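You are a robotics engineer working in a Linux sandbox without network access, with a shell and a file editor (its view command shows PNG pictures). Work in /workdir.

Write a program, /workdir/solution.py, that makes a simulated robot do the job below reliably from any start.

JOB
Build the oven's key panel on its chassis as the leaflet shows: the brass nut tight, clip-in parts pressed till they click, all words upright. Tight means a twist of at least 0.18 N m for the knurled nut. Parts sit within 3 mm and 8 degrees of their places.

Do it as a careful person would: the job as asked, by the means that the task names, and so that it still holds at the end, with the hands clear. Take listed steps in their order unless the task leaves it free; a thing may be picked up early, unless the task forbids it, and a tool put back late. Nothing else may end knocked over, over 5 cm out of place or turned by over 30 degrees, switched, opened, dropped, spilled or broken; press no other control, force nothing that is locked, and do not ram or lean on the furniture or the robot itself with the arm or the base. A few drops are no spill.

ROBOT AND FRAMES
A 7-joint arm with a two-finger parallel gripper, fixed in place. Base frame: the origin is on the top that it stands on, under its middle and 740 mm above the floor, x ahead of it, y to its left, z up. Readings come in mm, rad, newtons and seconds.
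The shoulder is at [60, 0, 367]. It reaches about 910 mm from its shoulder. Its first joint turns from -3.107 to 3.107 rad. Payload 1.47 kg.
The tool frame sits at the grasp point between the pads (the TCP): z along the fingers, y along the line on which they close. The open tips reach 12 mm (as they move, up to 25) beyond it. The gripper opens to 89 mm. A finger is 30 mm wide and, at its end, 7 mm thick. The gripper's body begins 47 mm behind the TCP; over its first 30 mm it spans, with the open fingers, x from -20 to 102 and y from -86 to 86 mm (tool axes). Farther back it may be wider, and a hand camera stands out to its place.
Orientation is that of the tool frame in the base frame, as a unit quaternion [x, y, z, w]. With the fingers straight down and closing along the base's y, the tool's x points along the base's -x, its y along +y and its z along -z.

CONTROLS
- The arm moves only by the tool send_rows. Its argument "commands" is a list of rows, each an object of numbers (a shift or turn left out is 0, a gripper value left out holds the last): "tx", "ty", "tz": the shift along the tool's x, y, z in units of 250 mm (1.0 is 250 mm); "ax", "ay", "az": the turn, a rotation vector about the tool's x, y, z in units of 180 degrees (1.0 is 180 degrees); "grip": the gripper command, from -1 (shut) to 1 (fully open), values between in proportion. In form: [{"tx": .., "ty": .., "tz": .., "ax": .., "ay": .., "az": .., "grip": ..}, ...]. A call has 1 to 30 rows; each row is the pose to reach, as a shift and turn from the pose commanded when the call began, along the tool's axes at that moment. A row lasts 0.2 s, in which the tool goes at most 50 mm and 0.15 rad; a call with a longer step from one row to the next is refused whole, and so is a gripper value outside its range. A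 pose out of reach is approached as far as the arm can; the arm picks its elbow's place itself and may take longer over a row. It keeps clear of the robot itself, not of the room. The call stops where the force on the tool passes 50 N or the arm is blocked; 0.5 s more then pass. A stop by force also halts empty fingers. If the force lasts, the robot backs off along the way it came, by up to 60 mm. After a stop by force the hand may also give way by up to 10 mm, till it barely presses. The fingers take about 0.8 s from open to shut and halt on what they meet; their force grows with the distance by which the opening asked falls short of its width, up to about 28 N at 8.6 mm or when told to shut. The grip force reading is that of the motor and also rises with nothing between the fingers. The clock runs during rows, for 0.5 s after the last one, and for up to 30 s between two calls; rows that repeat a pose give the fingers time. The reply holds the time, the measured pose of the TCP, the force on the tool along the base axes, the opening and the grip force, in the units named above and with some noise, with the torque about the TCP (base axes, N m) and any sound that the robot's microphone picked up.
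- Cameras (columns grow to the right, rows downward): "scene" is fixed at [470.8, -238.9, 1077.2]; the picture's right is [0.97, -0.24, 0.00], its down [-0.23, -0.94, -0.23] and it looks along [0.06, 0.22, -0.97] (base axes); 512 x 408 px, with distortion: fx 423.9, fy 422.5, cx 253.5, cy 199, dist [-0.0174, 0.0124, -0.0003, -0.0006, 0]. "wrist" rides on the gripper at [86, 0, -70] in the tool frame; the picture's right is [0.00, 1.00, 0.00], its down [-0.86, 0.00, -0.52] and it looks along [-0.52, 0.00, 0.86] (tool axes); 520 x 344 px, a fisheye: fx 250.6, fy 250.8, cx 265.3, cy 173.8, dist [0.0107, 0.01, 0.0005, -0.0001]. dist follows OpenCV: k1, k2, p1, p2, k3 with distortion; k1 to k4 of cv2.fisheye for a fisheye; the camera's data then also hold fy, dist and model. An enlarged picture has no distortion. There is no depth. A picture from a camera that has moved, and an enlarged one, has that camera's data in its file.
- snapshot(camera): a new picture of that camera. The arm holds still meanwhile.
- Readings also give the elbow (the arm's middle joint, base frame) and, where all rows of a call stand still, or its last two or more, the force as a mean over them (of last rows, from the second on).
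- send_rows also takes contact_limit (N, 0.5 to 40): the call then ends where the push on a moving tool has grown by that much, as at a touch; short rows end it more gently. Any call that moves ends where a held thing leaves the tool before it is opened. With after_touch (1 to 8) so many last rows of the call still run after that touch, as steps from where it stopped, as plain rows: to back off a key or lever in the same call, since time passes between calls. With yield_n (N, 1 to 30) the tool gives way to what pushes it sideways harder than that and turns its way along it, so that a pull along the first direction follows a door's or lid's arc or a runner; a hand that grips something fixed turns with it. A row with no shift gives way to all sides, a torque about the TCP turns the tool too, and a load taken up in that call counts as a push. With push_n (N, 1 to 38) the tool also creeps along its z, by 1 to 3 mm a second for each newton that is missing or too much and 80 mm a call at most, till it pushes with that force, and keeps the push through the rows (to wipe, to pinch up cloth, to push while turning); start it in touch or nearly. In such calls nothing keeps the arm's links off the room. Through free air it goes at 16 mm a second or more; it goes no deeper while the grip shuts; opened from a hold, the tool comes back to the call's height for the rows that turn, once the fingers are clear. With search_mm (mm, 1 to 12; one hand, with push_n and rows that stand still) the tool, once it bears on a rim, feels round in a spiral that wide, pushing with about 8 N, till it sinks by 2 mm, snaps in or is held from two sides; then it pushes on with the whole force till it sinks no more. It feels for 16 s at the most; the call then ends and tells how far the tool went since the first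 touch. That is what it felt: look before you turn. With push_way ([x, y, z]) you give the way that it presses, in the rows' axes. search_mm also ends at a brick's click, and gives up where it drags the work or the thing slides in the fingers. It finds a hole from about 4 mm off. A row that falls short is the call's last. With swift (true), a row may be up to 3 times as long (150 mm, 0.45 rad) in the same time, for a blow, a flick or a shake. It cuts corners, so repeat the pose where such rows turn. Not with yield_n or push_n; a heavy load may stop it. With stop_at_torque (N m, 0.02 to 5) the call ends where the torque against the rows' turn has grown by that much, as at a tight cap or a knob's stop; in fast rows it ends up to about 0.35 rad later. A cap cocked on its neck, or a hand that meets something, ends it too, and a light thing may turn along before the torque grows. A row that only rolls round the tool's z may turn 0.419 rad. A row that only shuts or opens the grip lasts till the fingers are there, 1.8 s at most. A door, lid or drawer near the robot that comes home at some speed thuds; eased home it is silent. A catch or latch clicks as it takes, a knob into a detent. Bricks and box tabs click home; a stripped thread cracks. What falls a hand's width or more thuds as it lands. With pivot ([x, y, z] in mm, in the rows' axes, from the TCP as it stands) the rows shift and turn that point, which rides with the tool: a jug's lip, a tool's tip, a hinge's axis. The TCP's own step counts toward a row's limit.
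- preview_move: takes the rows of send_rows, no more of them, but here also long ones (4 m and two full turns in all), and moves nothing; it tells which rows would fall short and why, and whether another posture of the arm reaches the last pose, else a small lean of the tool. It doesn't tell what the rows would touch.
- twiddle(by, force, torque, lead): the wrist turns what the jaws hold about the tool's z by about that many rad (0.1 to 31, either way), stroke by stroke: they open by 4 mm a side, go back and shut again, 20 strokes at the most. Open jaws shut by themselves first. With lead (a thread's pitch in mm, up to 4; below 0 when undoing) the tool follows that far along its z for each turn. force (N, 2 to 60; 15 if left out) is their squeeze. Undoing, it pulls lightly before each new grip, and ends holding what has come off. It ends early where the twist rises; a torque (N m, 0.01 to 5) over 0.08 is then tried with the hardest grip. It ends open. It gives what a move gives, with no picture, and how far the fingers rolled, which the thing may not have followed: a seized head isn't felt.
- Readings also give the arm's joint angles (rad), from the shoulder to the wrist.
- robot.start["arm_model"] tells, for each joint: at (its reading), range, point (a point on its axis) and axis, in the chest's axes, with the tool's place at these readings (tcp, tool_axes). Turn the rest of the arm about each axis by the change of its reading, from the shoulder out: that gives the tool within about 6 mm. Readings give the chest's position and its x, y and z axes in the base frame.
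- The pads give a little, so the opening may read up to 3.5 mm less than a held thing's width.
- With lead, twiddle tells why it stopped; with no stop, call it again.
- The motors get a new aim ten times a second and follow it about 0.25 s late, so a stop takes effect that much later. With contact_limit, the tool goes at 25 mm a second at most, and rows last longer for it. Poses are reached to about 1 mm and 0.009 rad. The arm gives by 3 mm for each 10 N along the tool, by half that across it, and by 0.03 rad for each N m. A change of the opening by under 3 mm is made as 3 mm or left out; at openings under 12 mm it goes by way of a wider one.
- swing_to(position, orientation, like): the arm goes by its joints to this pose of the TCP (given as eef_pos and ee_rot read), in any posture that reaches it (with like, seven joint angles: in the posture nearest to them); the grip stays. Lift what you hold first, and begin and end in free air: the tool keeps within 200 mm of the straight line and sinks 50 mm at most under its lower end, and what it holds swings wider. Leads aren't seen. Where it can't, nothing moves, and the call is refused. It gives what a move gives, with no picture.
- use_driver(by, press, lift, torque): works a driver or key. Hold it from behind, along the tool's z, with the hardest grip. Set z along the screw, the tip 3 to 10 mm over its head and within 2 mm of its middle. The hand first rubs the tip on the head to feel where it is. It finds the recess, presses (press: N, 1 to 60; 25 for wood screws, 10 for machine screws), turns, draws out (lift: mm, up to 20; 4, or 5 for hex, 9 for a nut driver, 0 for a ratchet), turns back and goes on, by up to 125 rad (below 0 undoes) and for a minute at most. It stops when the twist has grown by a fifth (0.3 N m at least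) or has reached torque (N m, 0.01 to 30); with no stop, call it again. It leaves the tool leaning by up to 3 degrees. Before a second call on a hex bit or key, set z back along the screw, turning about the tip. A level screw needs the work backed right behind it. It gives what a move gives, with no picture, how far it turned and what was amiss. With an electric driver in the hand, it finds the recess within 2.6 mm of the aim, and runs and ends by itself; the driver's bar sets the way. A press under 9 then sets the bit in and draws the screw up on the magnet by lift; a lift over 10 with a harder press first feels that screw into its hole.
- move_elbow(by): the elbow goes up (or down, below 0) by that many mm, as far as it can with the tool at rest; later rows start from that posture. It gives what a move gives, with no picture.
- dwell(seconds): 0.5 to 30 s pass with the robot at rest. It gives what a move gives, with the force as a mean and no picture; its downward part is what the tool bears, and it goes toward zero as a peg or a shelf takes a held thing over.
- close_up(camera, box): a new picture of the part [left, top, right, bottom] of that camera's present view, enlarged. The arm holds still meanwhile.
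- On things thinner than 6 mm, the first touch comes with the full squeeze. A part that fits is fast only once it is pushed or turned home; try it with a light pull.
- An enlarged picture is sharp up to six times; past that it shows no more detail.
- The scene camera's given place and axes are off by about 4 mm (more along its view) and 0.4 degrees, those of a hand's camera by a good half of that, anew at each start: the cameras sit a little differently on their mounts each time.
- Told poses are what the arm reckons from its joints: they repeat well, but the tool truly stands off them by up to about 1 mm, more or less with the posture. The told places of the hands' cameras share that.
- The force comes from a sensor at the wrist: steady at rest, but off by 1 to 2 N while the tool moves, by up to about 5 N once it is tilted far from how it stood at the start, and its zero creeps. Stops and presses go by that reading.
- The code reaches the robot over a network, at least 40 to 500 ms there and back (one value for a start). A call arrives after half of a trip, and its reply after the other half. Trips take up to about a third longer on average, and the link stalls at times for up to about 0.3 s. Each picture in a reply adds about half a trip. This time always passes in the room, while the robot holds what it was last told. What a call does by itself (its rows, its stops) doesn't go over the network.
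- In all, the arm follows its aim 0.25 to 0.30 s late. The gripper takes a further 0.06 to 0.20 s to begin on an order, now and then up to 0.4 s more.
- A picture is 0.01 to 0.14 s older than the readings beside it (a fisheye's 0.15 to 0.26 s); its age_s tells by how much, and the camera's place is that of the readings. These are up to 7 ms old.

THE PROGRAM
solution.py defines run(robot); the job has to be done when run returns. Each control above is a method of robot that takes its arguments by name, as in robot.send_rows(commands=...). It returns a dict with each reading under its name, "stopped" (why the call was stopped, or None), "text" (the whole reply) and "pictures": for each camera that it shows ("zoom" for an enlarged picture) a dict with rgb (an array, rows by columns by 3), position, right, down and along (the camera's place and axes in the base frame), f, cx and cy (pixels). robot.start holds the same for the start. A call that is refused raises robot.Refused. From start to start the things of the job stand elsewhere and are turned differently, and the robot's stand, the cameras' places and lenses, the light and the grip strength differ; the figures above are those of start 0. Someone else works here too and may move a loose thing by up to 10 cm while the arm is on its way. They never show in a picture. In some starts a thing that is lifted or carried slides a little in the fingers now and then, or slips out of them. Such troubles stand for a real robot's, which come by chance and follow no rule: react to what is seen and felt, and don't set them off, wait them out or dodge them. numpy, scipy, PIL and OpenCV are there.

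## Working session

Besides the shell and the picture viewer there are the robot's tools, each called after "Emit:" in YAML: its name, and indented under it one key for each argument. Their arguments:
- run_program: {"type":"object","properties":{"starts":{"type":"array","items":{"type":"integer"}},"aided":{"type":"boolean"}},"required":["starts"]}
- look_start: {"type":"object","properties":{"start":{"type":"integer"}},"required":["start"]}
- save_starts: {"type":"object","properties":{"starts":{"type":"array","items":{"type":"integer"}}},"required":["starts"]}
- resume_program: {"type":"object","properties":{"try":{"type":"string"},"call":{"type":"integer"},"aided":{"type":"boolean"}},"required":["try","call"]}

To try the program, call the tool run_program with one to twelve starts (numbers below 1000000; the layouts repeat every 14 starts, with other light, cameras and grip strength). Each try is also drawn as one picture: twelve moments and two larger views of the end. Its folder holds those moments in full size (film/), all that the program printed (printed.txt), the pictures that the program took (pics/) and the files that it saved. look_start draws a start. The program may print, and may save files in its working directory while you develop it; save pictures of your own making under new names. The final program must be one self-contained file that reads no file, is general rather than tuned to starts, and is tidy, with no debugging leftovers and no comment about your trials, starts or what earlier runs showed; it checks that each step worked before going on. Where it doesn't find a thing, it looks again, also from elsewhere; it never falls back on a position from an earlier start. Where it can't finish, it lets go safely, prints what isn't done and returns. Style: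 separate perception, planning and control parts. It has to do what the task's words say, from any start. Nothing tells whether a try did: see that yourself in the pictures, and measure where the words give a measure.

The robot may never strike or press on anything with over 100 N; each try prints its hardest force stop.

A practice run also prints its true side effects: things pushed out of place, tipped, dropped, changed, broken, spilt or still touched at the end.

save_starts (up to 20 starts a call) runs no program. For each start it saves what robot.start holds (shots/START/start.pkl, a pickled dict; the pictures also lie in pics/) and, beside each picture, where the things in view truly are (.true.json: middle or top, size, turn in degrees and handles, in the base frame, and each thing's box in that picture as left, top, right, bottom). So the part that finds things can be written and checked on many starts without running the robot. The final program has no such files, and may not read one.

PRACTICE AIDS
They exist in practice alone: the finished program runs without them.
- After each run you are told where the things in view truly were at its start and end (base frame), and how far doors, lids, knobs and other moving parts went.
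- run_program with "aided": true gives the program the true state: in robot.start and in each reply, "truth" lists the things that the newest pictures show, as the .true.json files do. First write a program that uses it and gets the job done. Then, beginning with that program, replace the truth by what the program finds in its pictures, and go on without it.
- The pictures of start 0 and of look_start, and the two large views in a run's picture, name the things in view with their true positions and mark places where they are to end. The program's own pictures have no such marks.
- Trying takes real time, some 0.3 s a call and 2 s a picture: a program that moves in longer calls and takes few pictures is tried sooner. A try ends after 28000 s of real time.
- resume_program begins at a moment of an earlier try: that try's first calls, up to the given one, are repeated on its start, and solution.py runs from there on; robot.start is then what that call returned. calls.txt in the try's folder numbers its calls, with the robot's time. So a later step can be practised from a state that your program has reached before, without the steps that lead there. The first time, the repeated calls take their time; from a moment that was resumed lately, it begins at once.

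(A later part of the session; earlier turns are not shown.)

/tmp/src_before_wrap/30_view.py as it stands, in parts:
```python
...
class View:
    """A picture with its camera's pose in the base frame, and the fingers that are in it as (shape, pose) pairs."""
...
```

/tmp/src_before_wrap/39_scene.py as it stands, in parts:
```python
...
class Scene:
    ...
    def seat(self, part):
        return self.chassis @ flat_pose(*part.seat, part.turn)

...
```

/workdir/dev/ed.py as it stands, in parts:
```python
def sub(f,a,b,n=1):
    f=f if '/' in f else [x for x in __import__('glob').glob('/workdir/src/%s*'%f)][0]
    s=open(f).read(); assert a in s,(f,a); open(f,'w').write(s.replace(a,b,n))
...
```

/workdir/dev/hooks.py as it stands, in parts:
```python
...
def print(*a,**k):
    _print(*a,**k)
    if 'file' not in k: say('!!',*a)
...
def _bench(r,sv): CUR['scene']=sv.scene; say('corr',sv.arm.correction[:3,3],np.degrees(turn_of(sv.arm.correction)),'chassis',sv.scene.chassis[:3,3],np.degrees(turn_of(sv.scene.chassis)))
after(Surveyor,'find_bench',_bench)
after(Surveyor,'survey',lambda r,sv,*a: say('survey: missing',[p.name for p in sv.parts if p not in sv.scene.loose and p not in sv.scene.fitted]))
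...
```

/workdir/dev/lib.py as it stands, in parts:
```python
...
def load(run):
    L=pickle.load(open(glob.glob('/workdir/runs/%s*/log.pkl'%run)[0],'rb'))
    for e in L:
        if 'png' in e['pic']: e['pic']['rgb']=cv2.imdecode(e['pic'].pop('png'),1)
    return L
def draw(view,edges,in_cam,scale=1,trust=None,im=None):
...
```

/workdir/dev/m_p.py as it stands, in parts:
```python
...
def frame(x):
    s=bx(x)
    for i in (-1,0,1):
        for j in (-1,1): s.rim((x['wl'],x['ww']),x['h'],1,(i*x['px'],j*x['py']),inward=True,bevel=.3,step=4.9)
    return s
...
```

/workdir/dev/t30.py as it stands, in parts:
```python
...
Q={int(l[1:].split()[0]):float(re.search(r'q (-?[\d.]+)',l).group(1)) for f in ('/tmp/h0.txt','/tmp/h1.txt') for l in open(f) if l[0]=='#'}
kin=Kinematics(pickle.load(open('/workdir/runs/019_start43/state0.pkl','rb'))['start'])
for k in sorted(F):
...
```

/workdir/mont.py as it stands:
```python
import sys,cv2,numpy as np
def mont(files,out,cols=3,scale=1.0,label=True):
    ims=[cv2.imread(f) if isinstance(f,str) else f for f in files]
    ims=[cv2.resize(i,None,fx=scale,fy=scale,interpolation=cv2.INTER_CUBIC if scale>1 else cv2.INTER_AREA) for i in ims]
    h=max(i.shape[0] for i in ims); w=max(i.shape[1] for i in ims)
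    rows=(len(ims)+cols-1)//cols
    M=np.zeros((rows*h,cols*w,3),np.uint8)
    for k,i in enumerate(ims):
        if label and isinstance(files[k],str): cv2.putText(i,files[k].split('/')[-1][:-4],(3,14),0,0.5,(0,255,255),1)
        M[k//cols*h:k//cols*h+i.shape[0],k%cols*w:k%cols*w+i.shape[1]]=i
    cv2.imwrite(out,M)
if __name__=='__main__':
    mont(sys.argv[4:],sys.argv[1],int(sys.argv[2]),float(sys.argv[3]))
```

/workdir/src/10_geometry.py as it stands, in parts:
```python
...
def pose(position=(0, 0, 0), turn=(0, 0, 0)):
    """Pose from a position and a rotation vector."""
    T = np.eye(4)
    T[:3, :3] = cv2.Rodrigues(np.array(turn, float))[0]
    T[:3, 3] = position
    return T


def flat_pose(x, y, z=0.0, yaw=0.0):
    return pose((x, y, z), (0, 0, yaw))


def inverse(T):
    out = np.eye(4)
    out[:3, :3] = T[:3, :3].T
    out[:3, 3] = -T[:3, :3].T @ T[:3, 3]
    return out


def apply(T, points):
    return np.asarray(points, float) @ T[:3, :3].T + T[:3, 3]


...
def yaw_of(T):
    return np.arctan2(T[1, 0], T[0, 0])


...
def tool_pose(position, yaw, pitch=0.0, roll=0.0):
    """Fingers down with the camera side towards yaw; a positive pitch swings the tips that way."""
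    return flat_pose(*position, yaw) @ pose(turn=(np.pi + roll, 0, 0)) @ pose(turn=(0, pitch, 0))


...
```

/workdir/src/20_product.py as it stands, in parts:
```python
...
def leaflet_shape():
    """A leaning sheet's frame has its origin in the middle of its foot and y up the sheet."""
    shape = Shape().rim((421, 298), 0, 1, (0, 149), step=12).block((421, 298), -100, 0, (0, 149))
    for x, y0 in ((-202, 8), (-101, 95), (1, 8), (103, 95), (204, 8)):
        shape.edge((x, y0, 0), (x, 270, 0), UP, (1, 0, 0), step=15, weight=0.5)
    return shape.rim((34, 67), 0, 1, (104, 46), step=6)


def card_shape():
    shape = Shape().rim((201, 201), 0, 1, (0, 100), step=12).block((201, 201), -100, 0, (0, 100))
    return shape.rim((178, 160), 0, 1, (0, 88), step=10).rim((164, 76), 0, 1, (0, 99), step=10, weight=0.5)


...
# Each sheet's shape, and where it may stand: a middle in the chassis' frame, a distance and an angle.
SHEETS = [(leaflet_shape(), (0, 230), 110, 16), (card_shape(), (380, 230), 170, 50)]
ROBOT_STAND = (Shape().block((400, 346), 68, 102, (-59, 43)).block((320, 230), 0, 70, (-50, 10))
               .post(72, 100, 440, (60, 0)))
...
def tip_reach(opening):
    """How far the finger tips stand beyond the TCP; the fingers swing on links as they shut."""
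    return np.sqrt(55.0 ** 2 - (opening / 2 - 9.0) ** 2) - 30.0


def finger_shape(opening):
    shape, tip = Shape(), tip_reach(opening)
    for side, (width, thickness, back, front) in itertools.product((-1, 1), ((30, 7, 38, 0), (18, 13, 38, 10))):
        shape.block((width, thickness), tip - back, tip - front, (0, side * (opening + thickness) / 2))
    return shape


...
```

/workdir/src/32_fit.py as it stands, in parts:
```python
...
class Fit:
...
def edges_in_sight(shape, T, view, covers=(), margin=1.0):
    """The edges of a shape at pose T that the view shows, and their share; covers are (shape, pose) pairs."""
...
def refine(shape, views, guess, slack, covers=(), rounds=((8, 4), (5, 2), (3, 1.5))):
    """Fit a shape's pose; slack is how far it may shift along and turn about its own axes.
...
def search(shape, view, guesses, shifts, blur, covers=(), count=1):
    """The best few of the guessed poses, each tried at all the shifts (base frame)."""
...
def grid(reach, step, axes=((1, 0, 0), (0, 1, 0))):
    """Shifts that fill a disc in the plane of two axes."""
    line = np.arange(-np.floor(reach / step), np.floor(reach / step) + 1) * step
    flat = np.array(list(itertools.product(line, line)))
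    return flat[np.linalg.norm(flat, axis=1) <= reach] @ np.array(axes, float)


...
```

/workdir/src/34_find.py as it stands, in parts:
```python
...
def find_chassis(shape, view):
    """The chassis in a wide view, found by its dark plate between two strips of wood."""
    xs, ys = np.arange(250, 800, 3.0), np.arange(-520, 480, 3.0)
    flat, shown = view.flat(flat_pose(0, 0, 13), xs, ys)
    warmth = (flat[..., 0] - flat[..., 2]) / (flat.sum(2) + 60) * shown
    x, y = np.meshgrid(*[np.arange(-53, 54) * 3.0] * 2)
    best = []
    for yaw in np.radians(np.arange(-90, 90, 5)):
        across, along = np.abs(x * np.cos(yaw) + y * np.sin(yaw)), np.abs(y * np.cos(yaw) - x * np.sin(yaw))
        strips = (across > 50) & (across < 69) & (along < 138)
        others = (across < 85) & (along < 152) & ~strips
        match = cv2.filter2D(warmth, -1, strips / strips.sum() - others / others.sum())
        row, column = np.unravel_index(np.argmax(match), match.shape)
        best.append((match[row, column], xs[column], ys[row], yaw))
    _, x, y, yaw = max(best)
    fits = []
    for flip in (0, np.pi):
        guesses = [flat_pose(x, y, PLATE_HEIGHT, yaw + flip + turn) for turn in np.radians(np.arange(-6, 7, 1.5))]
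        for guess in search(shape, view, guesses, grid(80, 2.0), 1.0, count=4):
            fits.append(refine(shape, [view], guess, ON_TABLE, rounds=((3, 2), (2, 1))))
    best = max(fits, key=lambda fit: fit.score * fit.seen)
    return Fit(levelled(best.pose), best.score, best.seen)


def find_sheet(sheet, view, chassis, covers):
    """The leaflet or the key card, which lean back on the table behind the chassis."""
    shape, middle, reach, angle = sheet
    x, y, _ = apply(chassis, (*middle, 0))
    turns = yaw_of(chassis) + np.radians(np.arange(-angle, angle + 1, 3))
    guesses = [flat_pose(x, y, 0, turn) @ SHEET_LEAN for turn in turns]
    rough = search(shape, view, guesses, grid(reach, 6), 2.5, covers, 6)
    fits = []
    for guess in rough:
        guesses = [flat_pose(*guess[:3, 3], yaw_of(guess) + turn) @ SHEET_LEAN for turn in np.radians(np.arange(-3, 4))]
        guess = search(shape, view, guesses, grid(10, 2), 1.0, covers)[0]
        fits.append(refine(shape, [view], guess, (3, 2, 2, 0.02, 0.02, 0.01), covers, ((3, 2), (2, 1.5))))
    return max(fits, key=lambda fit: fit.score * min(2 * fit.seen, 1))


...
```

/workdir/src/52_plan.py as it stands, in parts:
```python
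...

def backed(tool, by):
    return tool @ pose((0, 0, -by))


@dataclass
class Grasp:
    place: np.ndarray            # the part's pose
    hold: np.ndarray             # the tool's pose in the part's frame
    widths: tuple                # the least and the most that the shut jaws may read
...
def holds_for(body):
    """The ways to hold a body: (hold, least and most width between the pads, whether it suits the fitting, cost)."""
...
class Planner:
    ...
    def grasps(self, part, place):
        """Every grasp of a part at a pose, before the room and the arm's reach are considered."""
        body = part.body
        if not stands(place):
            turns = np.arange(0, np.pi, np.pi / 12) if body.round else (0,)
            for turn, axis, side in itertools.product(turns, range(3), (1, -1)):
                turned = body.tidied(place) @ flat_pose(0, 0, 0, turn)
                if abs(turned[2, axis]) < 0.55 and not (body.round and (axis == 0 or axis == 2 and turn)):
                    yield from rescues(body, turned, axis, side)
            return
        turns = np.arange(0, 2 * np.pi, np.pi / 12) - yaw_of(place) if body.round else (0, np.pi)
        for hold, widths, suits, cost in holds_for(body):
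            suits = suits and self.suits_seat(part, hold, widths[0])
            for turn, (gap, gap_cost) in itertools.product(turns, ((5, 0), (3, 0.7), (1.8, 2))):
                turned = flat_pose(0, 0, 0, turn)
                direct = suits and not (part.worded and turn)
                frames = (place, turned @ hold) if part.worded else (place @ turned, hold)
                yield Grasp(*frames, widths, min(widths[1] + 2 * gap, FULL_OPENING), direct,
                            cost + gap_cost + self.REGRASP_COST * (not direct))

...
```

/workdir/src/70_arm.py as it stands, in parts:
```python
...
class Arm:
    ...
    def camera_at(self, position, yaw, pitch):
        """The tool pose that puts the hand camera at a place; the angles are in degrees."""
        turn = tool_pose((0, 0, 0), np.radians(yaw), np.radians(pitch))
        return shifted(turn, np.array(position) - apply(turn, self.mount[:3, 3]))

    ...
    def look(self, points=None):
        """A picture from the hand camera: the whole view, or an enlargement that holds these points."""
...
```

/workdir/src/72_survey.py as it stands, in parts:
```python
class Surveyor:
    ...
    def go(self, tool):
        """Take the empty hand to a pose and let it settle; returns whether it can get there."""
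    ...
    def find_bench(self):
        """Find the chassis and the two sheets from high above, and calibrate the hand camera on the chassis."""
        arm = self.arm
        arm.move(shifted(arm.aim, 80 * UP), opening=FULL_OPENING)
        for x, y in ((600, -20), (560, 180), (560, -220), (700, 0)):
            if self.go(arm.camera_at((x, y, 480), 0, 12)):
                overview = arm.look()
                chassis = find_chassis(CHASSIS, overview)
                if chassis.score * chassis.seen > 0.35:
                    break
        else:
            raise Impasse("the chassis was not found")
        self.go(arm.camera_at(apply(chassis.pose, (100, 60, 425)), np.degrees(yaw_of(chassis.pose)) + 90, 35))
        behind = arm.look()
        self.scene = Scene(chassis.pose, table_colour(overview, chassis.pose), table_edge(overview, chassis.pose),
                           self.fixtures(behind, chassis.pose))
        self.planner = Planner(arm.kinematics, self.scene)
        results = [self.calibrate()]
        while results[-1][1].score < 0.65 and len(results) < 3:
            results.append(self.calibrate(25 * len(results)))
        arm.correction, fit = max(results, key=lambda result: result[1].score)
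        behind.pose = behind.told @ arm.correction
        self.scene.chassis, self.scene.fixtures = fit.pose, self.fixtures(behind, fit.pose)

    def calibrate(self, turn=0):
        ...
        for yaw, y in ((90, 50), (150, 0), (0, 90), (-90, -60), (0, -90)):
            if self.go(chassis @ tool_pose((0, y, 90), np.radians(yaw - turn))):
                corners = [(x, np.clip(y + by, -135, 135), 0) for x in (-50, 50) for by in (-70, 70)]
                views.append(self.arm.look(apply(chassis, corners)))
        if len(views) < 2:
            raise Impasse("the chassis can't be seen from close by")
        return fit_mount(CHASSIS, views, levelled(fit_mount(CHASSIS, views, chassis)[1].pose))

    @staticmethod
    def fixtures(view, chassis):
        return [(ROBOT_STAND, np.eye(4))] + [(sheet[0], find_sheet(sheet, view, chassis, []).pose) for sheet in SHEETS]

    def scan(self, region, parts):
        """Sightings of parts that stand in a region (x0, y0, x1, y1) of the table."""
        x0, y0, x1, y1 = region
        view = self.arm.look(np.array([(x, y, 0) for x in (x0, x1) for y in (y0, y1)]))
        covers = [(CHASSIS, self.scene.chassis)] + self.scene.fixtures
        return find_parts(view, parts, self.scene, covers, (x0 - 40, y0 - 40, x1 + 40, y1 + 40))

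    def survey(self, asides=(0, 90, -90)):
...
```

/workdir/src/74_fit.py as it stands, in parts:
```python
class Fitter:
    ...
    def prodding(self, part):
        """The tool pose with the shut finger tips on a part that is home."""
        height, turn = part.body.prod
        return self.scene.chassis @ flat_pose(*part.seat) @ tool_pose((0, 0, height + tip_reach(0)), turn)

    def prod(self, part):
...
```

```bash
cd /workdir && cat dev/lib.py lm.py; cat dev/t25.py
```

```text
import glob,pickle,sys
for f in sorted(glob.glob('/workdir/src/*.py')): exec(compile(open(f).read(),f,'exec'))
np.set_printoptions(precision=2,suppress=True,linewidth=170)
sys.path.insert(0,'/workdir')
from mont import mont
def load(run):
    L=pickle.load(open(glob.glob('/workdir/runs/%s*/log.pkl'%run)[0],'rb'))
    for e in L:
        if 'png' in e['pic']: e['pic']['rgb']=cv2.imdecode(e['pic'].pop('png'),1)
    return L
def draw(view,edges,in_cam,scale=1,trust=None,im=None):
    if im is None: im=cv2.resize(view.rgb[:,:,::-1].astype('u1'),None,fx=scale,fy=scale,interpolation=cv2.INTER_CUBIC)
    m,s,n=view.edge_pixels(edges,in_cam)
    for k,(a,b) in enumerate(zip(m-s*.6,m+s*.6)):
        if np.abs(a).max()>5000: continue
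        c=(0,255,0) if edges.outline[k] else (255,255,0)
        if trust is not None and trust[k]<0.3: c=(0,0,255)
        cv2.line(im,tuple(int(x) for x in ((a+.5)*scale-.5)*16),tuple(int(x) for x in ((b+.5)*scale-.5)*16),c,1,cv2.LINE_AA,4)
    return im
def bundle(views,build,x0,sig,incam,rounds=((14,8),(10,4),(6,2),(4,1.2),(3,1.0),(3,1.0)),hide=None):
    """x: dict of params. build(x)->Shape; incam(x,i)->pose of shape in camera i"""
    keys=list(x0); v0=np.array([x0[k] for k in keys],float); v=v0.copy(); sg=np.array([sig.get(k,sig.get('*')) for k in keys])
    D=lambda v: dict(zip(keys,v))
    for reach,spread in rounds:
        x=D(v); sh=build(x); ms=[]
        for i,vw in enumerate(views):
            T=incam(x,i); e=sh.seen_from(inverse(T)[:3,3],cull=False); keep=(e.weight>0)&vw.shows(vw.pixels(apply(T,e.points)))
            if hide is not None: keep&=~hide(i,apply(T,e.points))
            ms.append((Matches(vw,e.pick(keep),T,reach),keep))
        def miss(x,sh,only=None):
            out=[]
            for i,(m,keep) in enumerate(ms):
                T=incam(x,i)
                out.append(m.misses(T,None if sh is None else sh.seen_from(inverse(T)[:3,3],cull=False).points[keep]))
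            return np.concatenate(out)
        r0=miss(x,None); J=np.zeros((len(r0),len(v)))
        for j,k in enumerate(keys):
            d=v.copy(); d[j]+=1e-3; x1=D(d)
            J[:,j]=(miss(x1,build(x1) if not k.startswith('_') else None)-r0)/1e-3
        dv=np.zeros(len(v)); off=np.concatenate([m.offset for m,_ in ms]); st=np.concatenate([m.strength for m,_ in ms]); wt=np.concatenate([m.edges.weight for m,_ in ms])
        for it in range(8):
            gap=off-(r0+J@dv)[:,None]; clear=st**2/(st**2+.15**2); close=1/(1+(gap/spread)**2)**2
            b=np.argmax(np.sqrt(st)*clear*close,1)[:,None]; tk=lambda a:np.take_along_axis(a,b,1)[:,0]
            w=tk(clear*close)*wt/0.5**2
            H=J.T@(J*w[:,None])+np.diag(1/sg**2); dv=np.linalg.solve(H,J.T@(w*(tk(off)-r0))-(v-v0)/sg**2)
        v=v+dv; g=tk(off)-r0-J@dv
        print('reach',reach,'rms %.2f'%np.sqrt((w*g**2).sum()/w.sum()),'inl %.2f'%((w*.25).sum()/wt.sum()))
    return D(v),dict(zip(keys,np.sqrt(np.diag(np.linalg.inv(H)))))
import sys,re
exec(open('/workdir/dev/lib.py').read())
L=load(sys.argv[1])
pat=sys.argv[2]; cols=int(sys.argv[3]); sc=float(sys.argv[4])
ims=[]
for i,e in enumerate(L):
    if re.search(pat,'#%d %s'%(i,e['tag'])):
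        im=e['pic']['rgb'][:,:,::-1].copy(); cv2.putText(im,'%d %s'%(i,e['tag']),(3,16),0,0.55,(0,255,255),1); ims.append(im)
print(len(ims)); mont(ims,sys.argv[5] if len(sys.argv)>5 else 'v/a.png',cols,sc)
exec(open('/workdir/dev/lib.py').read())
import time
def world(run,k=0):
    parts=leaflet_steps(); P={p.name:p for p in parts}
    d=pickle.load(open('%s/state%d.pkl'%(run,k),'rb')); kin=Kinematics(d['start'])
    sc=Scene(d['chassis'],d['table'],-224.0,list(zip([ROBOT_STAND]+[s[0] for s in SHEETS],d['fix'])),{P[k]:T for k,T in d['loose'].items()},[P[k] for k in d['fitted']])
    return parts,sc,kin,Planner(kin,sc)
def do_carry(pl,part,g,goal,msg):
    t=time.time(); start=shifted(g.place,15*UP); j=pl.kinematics.follow((start@g.hold)[None],g.joints[None])[0][0]
    path=pl.carry(part,g,j,start,goal)
    if path is None:
        msg.append('second'); start=backed(start@g.hold,75)@inverse(g.hold); j=pl.kinematics.follow((start@g.hold)[None],g.joints[None])[0][0]
        path=pl.carry(part,g,j,start,goal)
    if path is None: msg.append('NO PATH %.1fs'%(time.time()-t)); return pl.reachable([goal@g.hold])[0][0]
    A=pl.kinematics.trace(path,j)
    msg.append('%d rows %.0fmm top %.0f q2 %.1f q4 %.1f %.1fs'%(len(path),np.linalg.norm(np.diff(path[:,:2,3],axis=0),axis=1).sum(),(path@inverse(g.hold))[:,2,3].max(),A[-1,2],A[-1,4],time.time()-t))
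    return A[-1]
def job(pl,part,j,msg):
    sc=pl.scene
    for _ in range(5):
        t=time.time(); g=pl.grasp(part,j)
        if g is None: msg.append('NO GRASP'); return j
        msg.append('| %s c%.1f p%.0f %.1fs'%('D' if g.direct else 'I',g.cost,np.degrees(np.arcsin(g.tool[2,0])),time.time()-t)); sc.loose.pop(part)
        if g.direct: return do_carry(pl,part,g,shifted(sc.seat(part),(part.body.entry+9)*UP),msg)
        t=time.time(); st=shifted(g.place,15*UP); spot=pl.rest_spot(part,g,pl.kinematics.follow((st@g.hold)[None],g.joints[None])[0][0],st,[])
        if spot is None: msg.append('NO SPOT'); return j
        msg.append('spot %.1fs p%.0f'%(time.time()-t,np.degrees(np.arcsin((g.landing[0]@g.hold)[2,0]))))
        j=do_carry(pl,part,g,shifted(spot@g.landing[0],30*UP),msg); sc.loose[part]=spot@g.landing[1]
    msg.append('LOOP'); return j
if __name__=='__main__':
  for run in sorted(glob.glob('/workdir/runs/'+sys.argv[1])):
    parts,sc,kin,pl=world(run); j=kin.solve(tool_pose((500,0,250),0))[0][0]; print(run[-7:])
    for part in parts:
        if part not in sc.loose: continue
        msg=[]; at=sc.loose[part][:2,3].round(); j=job(pl,part,j,msg); sc.loose.pop(part,None); sc.fitted.append(part)
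        s=' '.join(msg)
        if len(sys.argv)>2 or 'NO' in s or 'LOOP' in s or 'second' in s: print('  ',part.name,at,s,flush=True)
```

View /workdir/runs/028_start24/film.png

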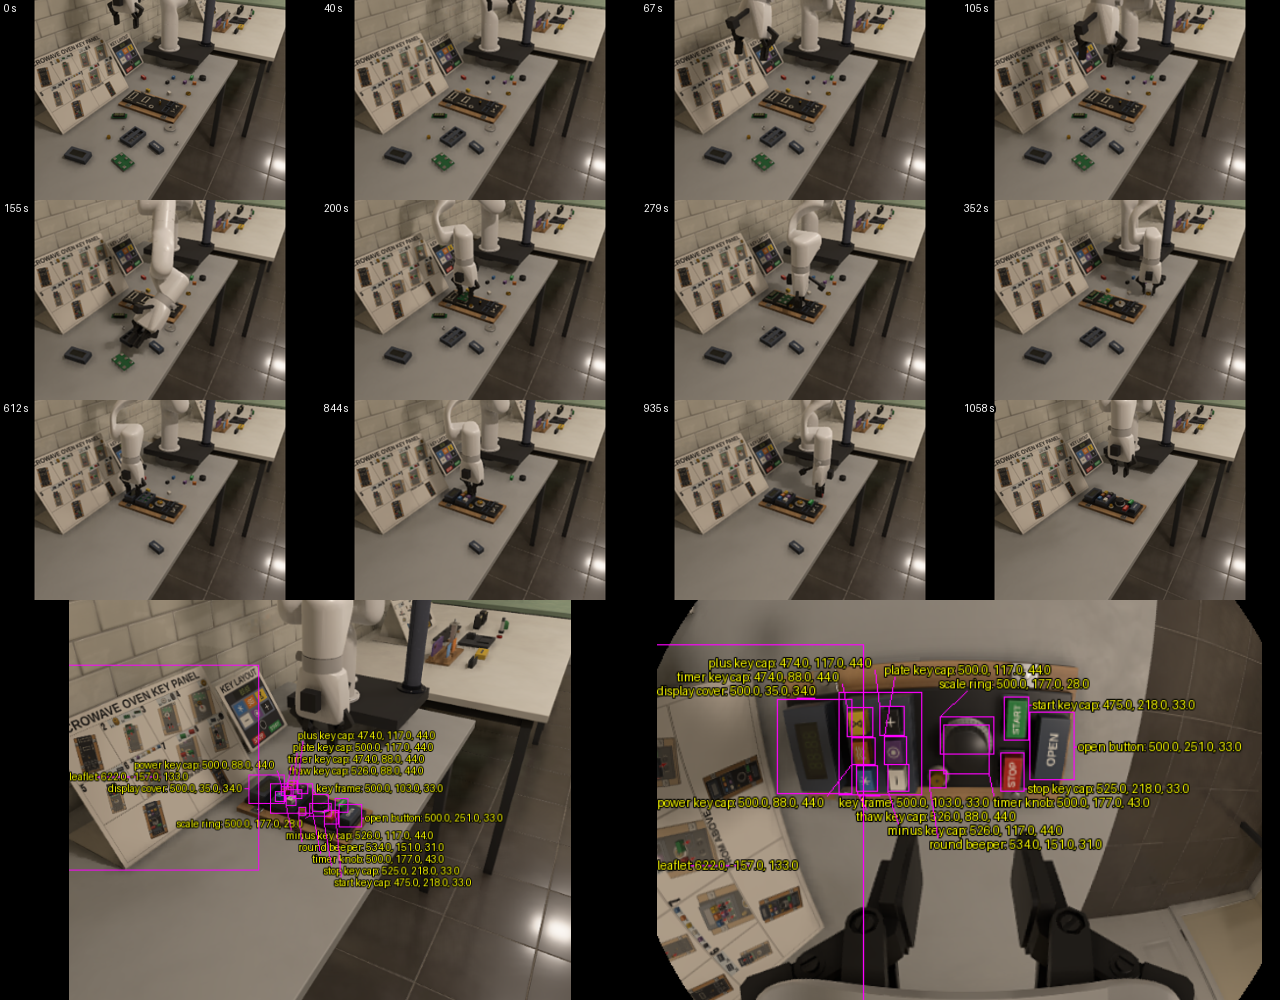

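```bash
cd /workdir && export OMP_NUM_THREADS=1 && cat > dev/t45.py <<'E'
exec(open('/workdir/dev/lib.py').read())
import time
ims=[]
for run in sorted(glob.glob('/workdir/runs/'+sys.argv[1])):
    name=run.split('/')[-1]; L=load(name); d=pickle.load(open(run+'/state0.pkl','rb'))
    k=max(i for i,e in enumerate(L) if 'find_bench' in e['tag'] and 'calibrate' not in e['tag'])
    e=L[k]; view=View(e['pic'],d['corr'],[(finger_shape(e['o']),e['tool'])]); C=d['chassis']; im=None; msg=[]
    for sheet,old in zip(SHEETS,d['fix'][1:]):
        t=time.time(); f=find_sheet(sheet,view,C,[]); rel=inverse(C)@f.pose
        msg.append('%s yaw %.0f score %.2f seen %.2f moved %.0f (%.1fs)'%(rel[:3,3].round(),np.degrees(yaw_of(rel)),f.score,f.seen,np.linalg.norm((f.pose-old)[:3,3]),time.time()-t))
        im=draw(view,edges_in_sight(sheet[0],f.pose,view)[0],inverse(view.pose)@f.pose,2,im=im)
    print(name,' | '.join(msg),'edge',L[-1]['edge'],flush=True); ims.append(im)
if len(ims)<=4: mont(ims,'v/a.png',2,0.9)
E
python3 dev/t45.py '025_*'; python3 dev/t45.py '028_*'
```

```text
025_start75 [ 12. 227. -24.] yaw 8 score 0.85 seen 0.66 moved 0 (0.2s) | [394. 110. -22.] yaw 15 score 0.89 seen 1.00 moved 0 (0.7s) edge -225.0
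025_start82 [ -5. 248. -25.] yaw -4 score 0.82 seen 0.66 moved 0 (0.2s) | [363. 239. -21.] yaw -12 score 0.87 seen 0.98 moved 0 (0.7s) edge -227.0
025_start83 [  1. 230. -25.] yaw 1 score 0.83 seen 0.75 moved 0 (0.2s) | [440. 175. -23.] yaw 7 score 0.86 seen 1.00 moved 0 (0.6s) edge -224.0
025_start84 [-43. 212. -25.] yaw 3 score 0.83 seen 0.77 moved 0 (0.2s) | [352. 115. -20.] yaw -23 score 0.88 seen 1.00 moved 0 (0.6s) edge -225.0
025_start85 [  5. 226. -25.] yaw -3 score 0.81 seen 0.76 moved 0 (0.2s) | [346. 220. -21.] yaw -2 score 0.90 seen 1.00 moved 0 (0.7s) edge -225.0
025_start86 [-50. 249. -25.] yaw 2 score 0.85 seen 0.65 moved 0 (0.2s) | [390. 176. -22.] yaw 7 score 0.88 seen 1.00 moved 0 (0.7s) edge -225.0
025_start87 [-17. 246. -25.] yaw -1 score 0.82 seen 0.72 moved 0 (0.2s) | [344. 270. -23.] yaw 1 score 0.87 seen 0.95 moved 0 (0.6s) edge -224.0
025_start88 [  5. 233. -20.] yaw -1 score 0.77 seen 0.75 moved 0 (0.2s) | [357. 192. -21.] yaw -30 score 0.83 seen 1.00 moved 0 (0.6s) edge -224.0
025_start89 [ 15. 225. -20.] yaw 7 score 0.81 seen 0.66 moved 0 (0.2s) | [396. 111. -22.] yaw 15 score 0.84 seen 1.00 moved 0 (0.6s) edge -224.0
025_start90 [-78. 212. -25.] yaw 1 score 0.79 seen 0.79 moved 0 (0.2s) | [313. 285. -23.] yaw -7 score 0.88 seen 0.88 moved 0 (0.6s) edge -226.0
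025_start91 [-72. 240. -21.] yaw 6 score 0.79 seen 0.67 moved 0 (0.2s) | [290. 287. -24.] yaw -9 score 0.85 seen 0.86 moved 0 (0.6s) edge -226.0
025_start92 [-26. 257. -22.] yaw 2 score 0.81 seen 0.65 moved 0 (0.2s) | [326. 253. -21.] yaw -15 score 0.87 seen 0.96 moved 0 (0.7s) edge -225.0
028_start24 [-40. 287. -24.] yaw -1 score 0.45 seen 0.59 moved 0 (0.2s) | [271. 274. -24.] yaw 2 score 0.87 seen 0.90 moved 0 (0.7s) edge -224.0
028_start38 [-46. 194. -24.] yaw -3 score 0.44 seen 0.81 moved 0 (0.2s) | [272. 272. -24.] yaw 2 score 0.88 seen 0.90 moved 0 (0.6s) edge -226.0
```

View /workdir/v/a.png

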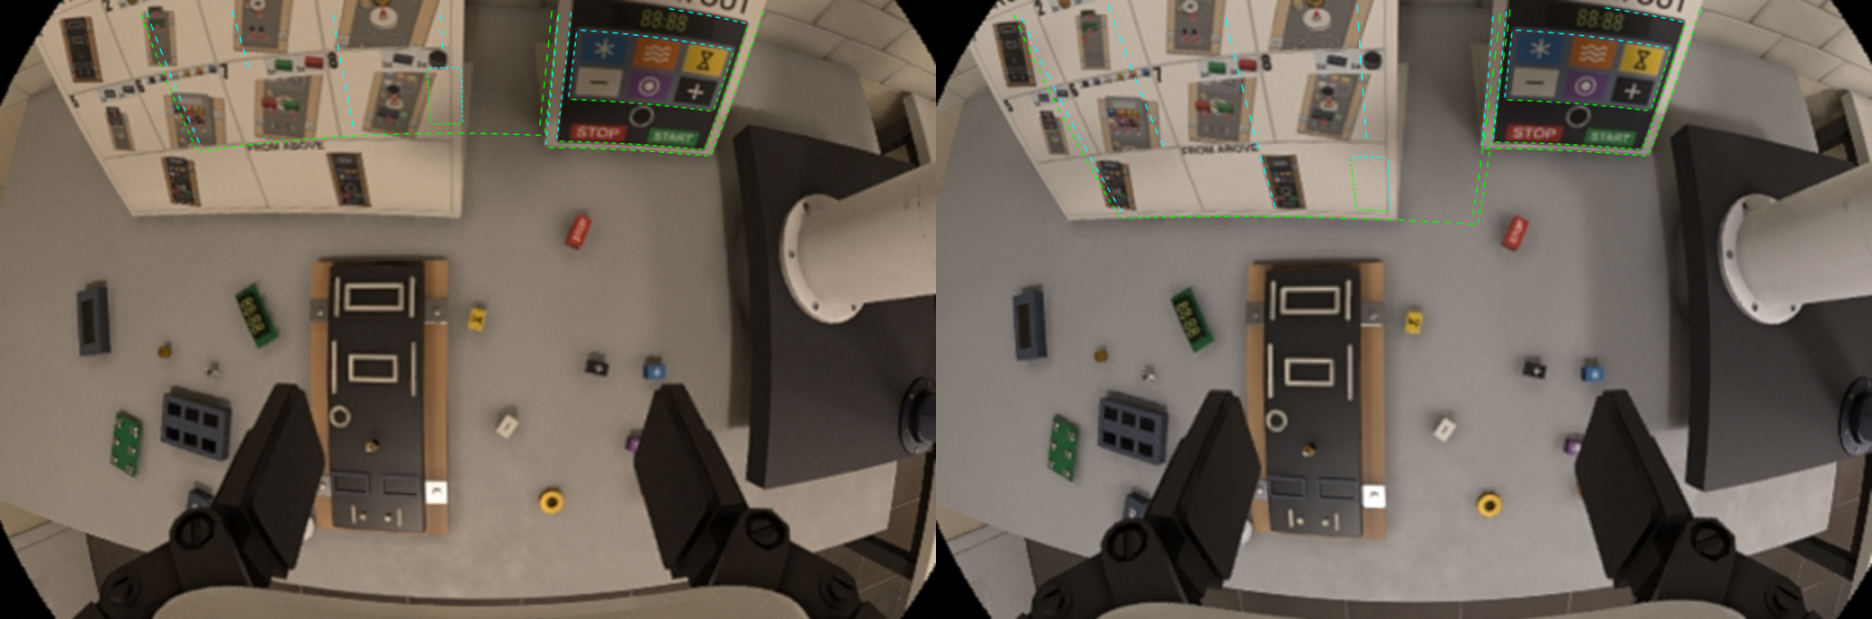

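```bash
cd /workdir && cp -r src /tmp/src_run025 && cat dev/ed.py && python3 - <<'E'
exec(open('dev/ed.py').read())
sub('20',"SHEETS = [(leaflet_shape(), (0, 230), 110, 16), (card_shape(), (380, 230), 170, 50)]",
        "SHEETS = [(leaflet_shape(), (0, 230), 200, 20), (card_shape(), (350, 230), 210, 50)]")
sub('34','def find_sheet(sheet, view, chassis, covers):\n    """The leaflet or the key card, which lean back on the table behind the chassis."""',
        'def find_sheet(sheet, view, chassis):\n    """The leaflet or the key card, which lean back behind the chassis; a fit scores less if little of it is seen."""')
sub('34',"    rough = search(shape, view, guesses, grid(reach, 6), 2.5, covers, 6)\n    fits = []\n    for guess in rough:\n",
        "    fits = []\n    for guess in search(shape, view, guesses, grid(reach, 6), 2.5, count=8):\n")
sub('34',"""        guess = search(shape, view, guesses, grid(10, 2), 1.0, covers)[0]
        fits.append(refine(shape, [view], guess, (3, 2, 2, 0.02, 0.02, 0.01), covers, ((3, 2), (2, 1.5))))
    return max(fits, key=lambda fit: fit.score * min(2 * fit.seen, 1))
""","""        guess = search(shape, view, guesses, grid(10, 2), 1.0)[0]
        fit = refine(shape, [view], guess, (3, 2, 2, 0.02, 0.02, 0.01), rounds=((3, 2), (2, 1.5)))
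        fits.append(Fit(fit.pose, fit.score * min(2 * fit.seen, 1), fit.seen))
    return max(fits, key=lambda fit: fit.score)
""")
sub('72','''        """Find the chassis and the two sheets from high above, and calibrate the hand camera on the chassis."""''',
        '''        """Find the chassis from high above, calibrate the hand camera on it, and find the two sheets behind it."""''')
sub('72','''        self.go(arm.camera_at(apply(chassis.pose, (100, 60, 425)), np.degrees(yaw_of(chassis.pose)) + 90, 35))
        behind = arm.look()
''','')
sub('72',"                           self.fixtures(behind, chassis.pose))","                           [(ROBOT_STAND, np.eye(4))])")
sub('72','''        behind.pose = behind.told @ arm.correction
        self.scene.chassis, self.scene.fixtures = fit.pose, self.fixtures(behind, fit.pose)
''','''        self.scene.chassis = fit.pose
        self.scene.fixtures += self.find_sheets()
''')
sub('72','''    @staticmethod
    def fixtures(view, chassis):
        return [(ROBOT_STAND, np.eye(4))] + [(sheet[0], find_sheet(sheet, view, chassis, []).pose) for sheet in SHEETS]
''','''    def find_sheets(self):
        """The shape and the pose of each sheet; they are looked at from further places while one is in doubt."""
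        chassis, best = self.scene.chassis, {}
        for x in (100, -60, 230):
            if self.go(self.arm.camera_at(apply(chassis, (x, 60, 425)), np.degrees(yaw_of(chassis)) + 90, 35)):
                view = self.arm.look()
                for sheet in SHEETS:
                    new = find_sheet(sheet, view, chassis)
                    best[sheet[0]] = max(best.get(sheet[0], new), new, key=lambda fit: fit.score)
                if all(fit.score > 0.62 for fit in best.values()):
                    break
        return [(shape, fit.pose) for shape, fit in best.items()]
''')
sub('52','''def backed(tool, by):
    return tool @ pose((0, 0, -by))
''','''def backed(tool, by):
    return tool @ pose((0, 0, -by))


def outward(frame):
    """A half turn for a frame whose x points back at the robot, where the wrist is at its limit; otherwise none."""
    return flat_pose(0, 0, 0, np.pi * (frame[0, 0] < -0.5))
''')
sub('52','''        for hold, widths, suits, cost in holds_for(body):
            suits = suits and''','''        facing = outward(self.scene.seat(part))
        for hold, widths, suits, cost in holds_for(body):
            hold = facing @ hold
            suits = suits and''')
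sub('74','''        return self.scene.chassis @ flat_pose(*part.seat) @ tool_pose((0, 0, height + tip_reach(0)), turn)
''','''        frame = self.scene.chassis @ flat_pose(*part.seat, turn)
        return frame @ outward(frame) @ tool_pose((0, 0, height + tip_reach(0)), 0.0)
''')
E
sed -i "s/f=find_sheet(sheet,view,C,\[\])/f=find_sheet(sheet,view,C)/; s/if 'find_bench' in e\['tag'\] and 'calibrate' not in e\['tag'\])/if ('find_bench' in e['tag'] and 'calibrate' not in e['tag']))/" dev/t45.py
export OMP_NUM_THREADS=1; python3 dev/t45.py '02[345]_*'; python3 dev/t45.py '028_*'
```

```text
def sub(f,a,b,n=1):
    f=f if '/' in f else [x for x in __import__('glob').glob('/workdir/src/%s*'%f)][0]
    s=open(f).read(); assert a in s,(f,a); open(f,'w').write(s.replace(a,b,n))
def between(f,a,b,new):
    f=f if '/' in f else [x for x in __import__('glob').glob('/workdir/src/%s*'%f)][0]
    s=open(f).read(); i=s.index(a); j=s.index(b,i) if b else len(s); open(f,'w').write(s[:i]+new+s[j:])
023_start56 [-208.  206.  -24.] yaw -23 score 0.00 seen 0.00 moved 165 (0.0s) | [130. 230. -24.] yaw -53 score 0.00 seen 0.00 moved 249 (0.0s) edge -224.0
023_start57 [-208.  206.  -24.] yaw -23 score 0.00 seen 0.00 moved 217 (0.0s) | [130. 230. -24.] yaw -53 score 0.00 seen 0.00 moved 217 (0.0s) edge -224.0
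023_start58 [-208.  206.  -24.] yaw -23 score 0.00 seen 0.00 moved 163 (0.0s) | [130. 230. -24.] yaw -53 score 0.00 seen 0.00 moved 265 (0.0s) edge -224.0
023_start59 [-208.  206.  -24.] yaw -23 score 0.00 seen 0.00 moved 196 (0.0s) | [130. 230. -25.] yaw -53 score 0.00 seen 0.00 moved 219 (0.0s) edge -228.0
023_start60 [-208.  206.  -24.] yaw -23 score 0.00 seen 0.00 moved 215 (0.0s) | [130. 230. -24.] yaw -53 score 0.00 seen 0.00 moved 230 (0.0s) edge -224.0
023_start61 [-208.  206.  -25.] yaw -23 score 0.00 seen 0.00 moved 222 (0.0s) | [130. 230. -24.] yaw -53 score 0.00 seen 0.00 moved 290 (0.0s) edge -224.0
023_start62 [-208.  206.  -24.] yaw -23 score 0.00 seen 0.00 moved 130 (0.0s) | [130. 230. -24.] yaw -53 score 0.00 seen 0.00 moved 192 (0.0s) edge -225.0
023_start63 [-208.  206.  -24.] yaw -23 score 0.00 seen 0.00 moved 139 (0.0s) | [130. 230. -24.] yaw -53 score 0.00 seen 0.00 moved 172 (0.0s) edge -224.0
023_start64 [-208.  206.  -24.] yaw -23 score 0.00 seen 0.00 moved 189 (0.0s) | [130. 230. -24.] yaw -53 score 0.00 seen 0.00 moved 198 (0.0s) edge -224.0
023_start65 [-208.  206.  -24.] yaw -23 score 0.00 seen 0.00 moved 180 (0.0s) | [130. 230. -24.] yaw -53 score 0.00 seen 0.00 moved 172 (0.0s) edge -226.0
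023_start67 [-208.  206.  -25.] yaw -23 score 0.00 seen 0.00 moved 182 (0.0s) | [130. 230. -24.] yaw -53 score 0.00 seen 0.00 moved 255 (0.0s) edge -225.0
023_start68 [-208.  206.  -24.] yaw -23 score 0.00 seen 0.00 moved 207 (0.0s) | [130. 230. -24.] yaw -53 score 0.00 seen 0.00 moved 232 (0.0s) edge -225.0
024_start69 [-208.  206.  -24.] yaw -23 score 0.00 seen 0.00 moved 211 (0.0s) | [130. 230. -24.] yaw -53 score 0.00 seen 0.00 moved 315 (0.0s) edge -225.0
024_start70 [-208.  206.  -24.] yaw -23 score 0.00 seen 0.00 moved 165 (0.0s) | [130. 230. -24.] yaw -53 score 0.00 seen 0.00 moved 250 (0.0s) edge -227.0
024_start71 [-208.  206.  -24.] yaw -23 score 0.00 seen 0.00 moved 214 (0.0s) | [130. 230. -24.] yaw -53 score 0.00 seen 0.00 moved 216 (0.0s) edge -226.0
024_start72 [-208.  206.  -24.] yaw -23 score 0.00 seen 0.00 moved 163 (0.0s) | [130. 230. -24.] yaw -53 score 0.00 seen 0.00 moved 265 (0.0s) edge -225.0
024_start73 [-208.  206.  -25.] yaw -23 score 0.00 seen 0.00 moved 198 (0.0s) | [130. 230. -24.] yaw -53 score 0.00 seen 0.00 moved 219 (0.0s) edge -224.0
024_start74 [-208.  206.  -24.] yaw -23 score 0.00 seen 0.00 moved 213 (0.0s) | [130. 230. -24.] yaw -53 score 0.00 seen 0.00 moved 230 (0.0s) edge -224.0
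024_start75 [-208.  206.  -25.] yaw -23 score 0.00 seen 0.00 moved 217 (0.0s) | [130. 230. -24.] yaw -53 score 0.00 seen 0.00 moved 286 (0.0s) edge -225.0
024_start76 [-208.  205.  -24.] yaw -23 score 0.00 seen 0.00 moved 130 (0.0s) | [130. 229. -24.] yaw -53 score 0.00 seen 0.00 moved 193 (0.0s) edge -225.0
024_start77 [-208.  206.  -24.] yaw -23 score 0.00 seen 0.00 moved 138 (0.0s) | [130. 230. -24.] yaw -53 score 0.00 seen 0.00 moved 172 (0.0s) edge -226.0
024_start78 [-208.  206.  -24.] yaw -23 score 0.00 seen 0.00 moved 190 (0.0s) | [130. 230. -24.] yaw -53 score 0.00 seen 0.00 moved 197 (0.0s) edge -224.0
024_start79 [-208.  206.  -24.] yaw -23 score 0.00 seen 0.00 moved 181 (0.0s) | [130. 230. -24.] yaw -53 score 0.00 seen 0.00 moved 172 (0.0s) edge -226.0
024_start81 [-208.  206.  -24.] yaw -23 score 0.00 seen 0.00 moved 182 (0.0s) | [130. 230. -24.] yaw -53 score 0.00 seen 0.00 moved 255 (0.0s) edge -226.0
025_start75 [ 12. 227. -24.] yaw 8 score 0.85 seen 0.66 moved 0 (0.4s) | [394. 110. -22.] yaw 15 score 0.89 seen 1.00 moved 0 (1.0s) edge -225.0
025_start82 [ -5. 248. -25.] yaw -4 score 0.82 seen 0.66 moved 0 (0.5s) | [363. 239. -21.] yaw -12 score 0.87 seen 0.98 moved 0 (1.0s) edge -227.0
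025_start83 [  1. 230. -25.] yaw 1 score 0.83 seen 0.75 moved 0 (0.4s) | [440. 175. -23.] yaw 7 score 0.86 seen 1.00 moved 0 (0.9s) edge -224.0
025_start84 [-43. 212. -25.] yaw 3 score 0.83 seen 0.77 moved 0 (0.4s) | [352. 115. -20.] yaw -23 score 0.88 seen 1.00 moved 0 (0.9s) edge -225.0
025_start85 [  5. 226. -25.] yaw -3 score 0.81 seen 0.76 moved 0 (0.4s) | [346. 220. -21.] yaw -2 score 0.90 seen 1.00 moved 0 (0.9s) edge -225.0
025_start86 [-50. 249. -25.] yaw 2 score 0.85 seen 0.65 moved 0 (0.4s) | [390. 176. -21.] yaw 7 score 0.89 seen 1.00 moved 1 (0.9s) edge -225.0
025_start87 [-17. 246. -25.] yaw -1 score 0.82 seen 0.72 moved 0 (0.4s) | [344. 270. -23.] yaw 1 score 0.87 seen 0.95 moved 0 (1.0s) edge -224.0
025_start88 [  5. 233. -20.] yaw -1 score 0.77 seen 0.75 moved 0 (0.4s) | [357. 192. -21.] yaw -30 score 0.83 seen 1.00 moved 0 (0.9s) edge -224.0
025_start89 [ 13. 227. -24.] yaw 8 score 0.85 seen 0.74 moved 5 (0.4s) | [396. 111. -22.] yaw 15 score 0.84 seen 1.00 moved 0 (0.9s) edge -224.0
025_start90 [-78. 212. -25.] yaw 1 score 0.79 seen 0.79 moved 0 (0.4s) | [313. 285. -23.] yaw -7 score 0.88 seen 0.88 moved 0 (0.9s) edge -226.0
025_start91 [-72. 240. -21.] yaw 6 score 0.79 seen 0.67 moved 0 (0.4s) | [290. 287. -24.] yaw -9 score 0.85 seen 0.86 moved 0 (0.9s) edge -226.0
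025_start92 [-25. 256. -20.] yaw 2 score 0.80 seen 0.64 moved 3 (0.4s) | [326. 253. -21.] yaw -15 score 0.87 seen 0.96 moved 0 (0.9s) edge -225.0
028_start24 [-135.  200.  -24.] yaw -3 score 0.83 seen 0.82 moved 128 (0.5s) | [271. 274. -24.] yaw 2 score 0.87 seen 0.90 moved 0 (1.0s) edge -224.0
028_start38 [-134.  199.  -24.] yaw -3 score 0.82 seen 0.82 moved 88 (0.4s) | [272. 272. -24.] yaw 2 score 0.88 seen 0.90 moved 0 (0.9s) edge -226.0
```

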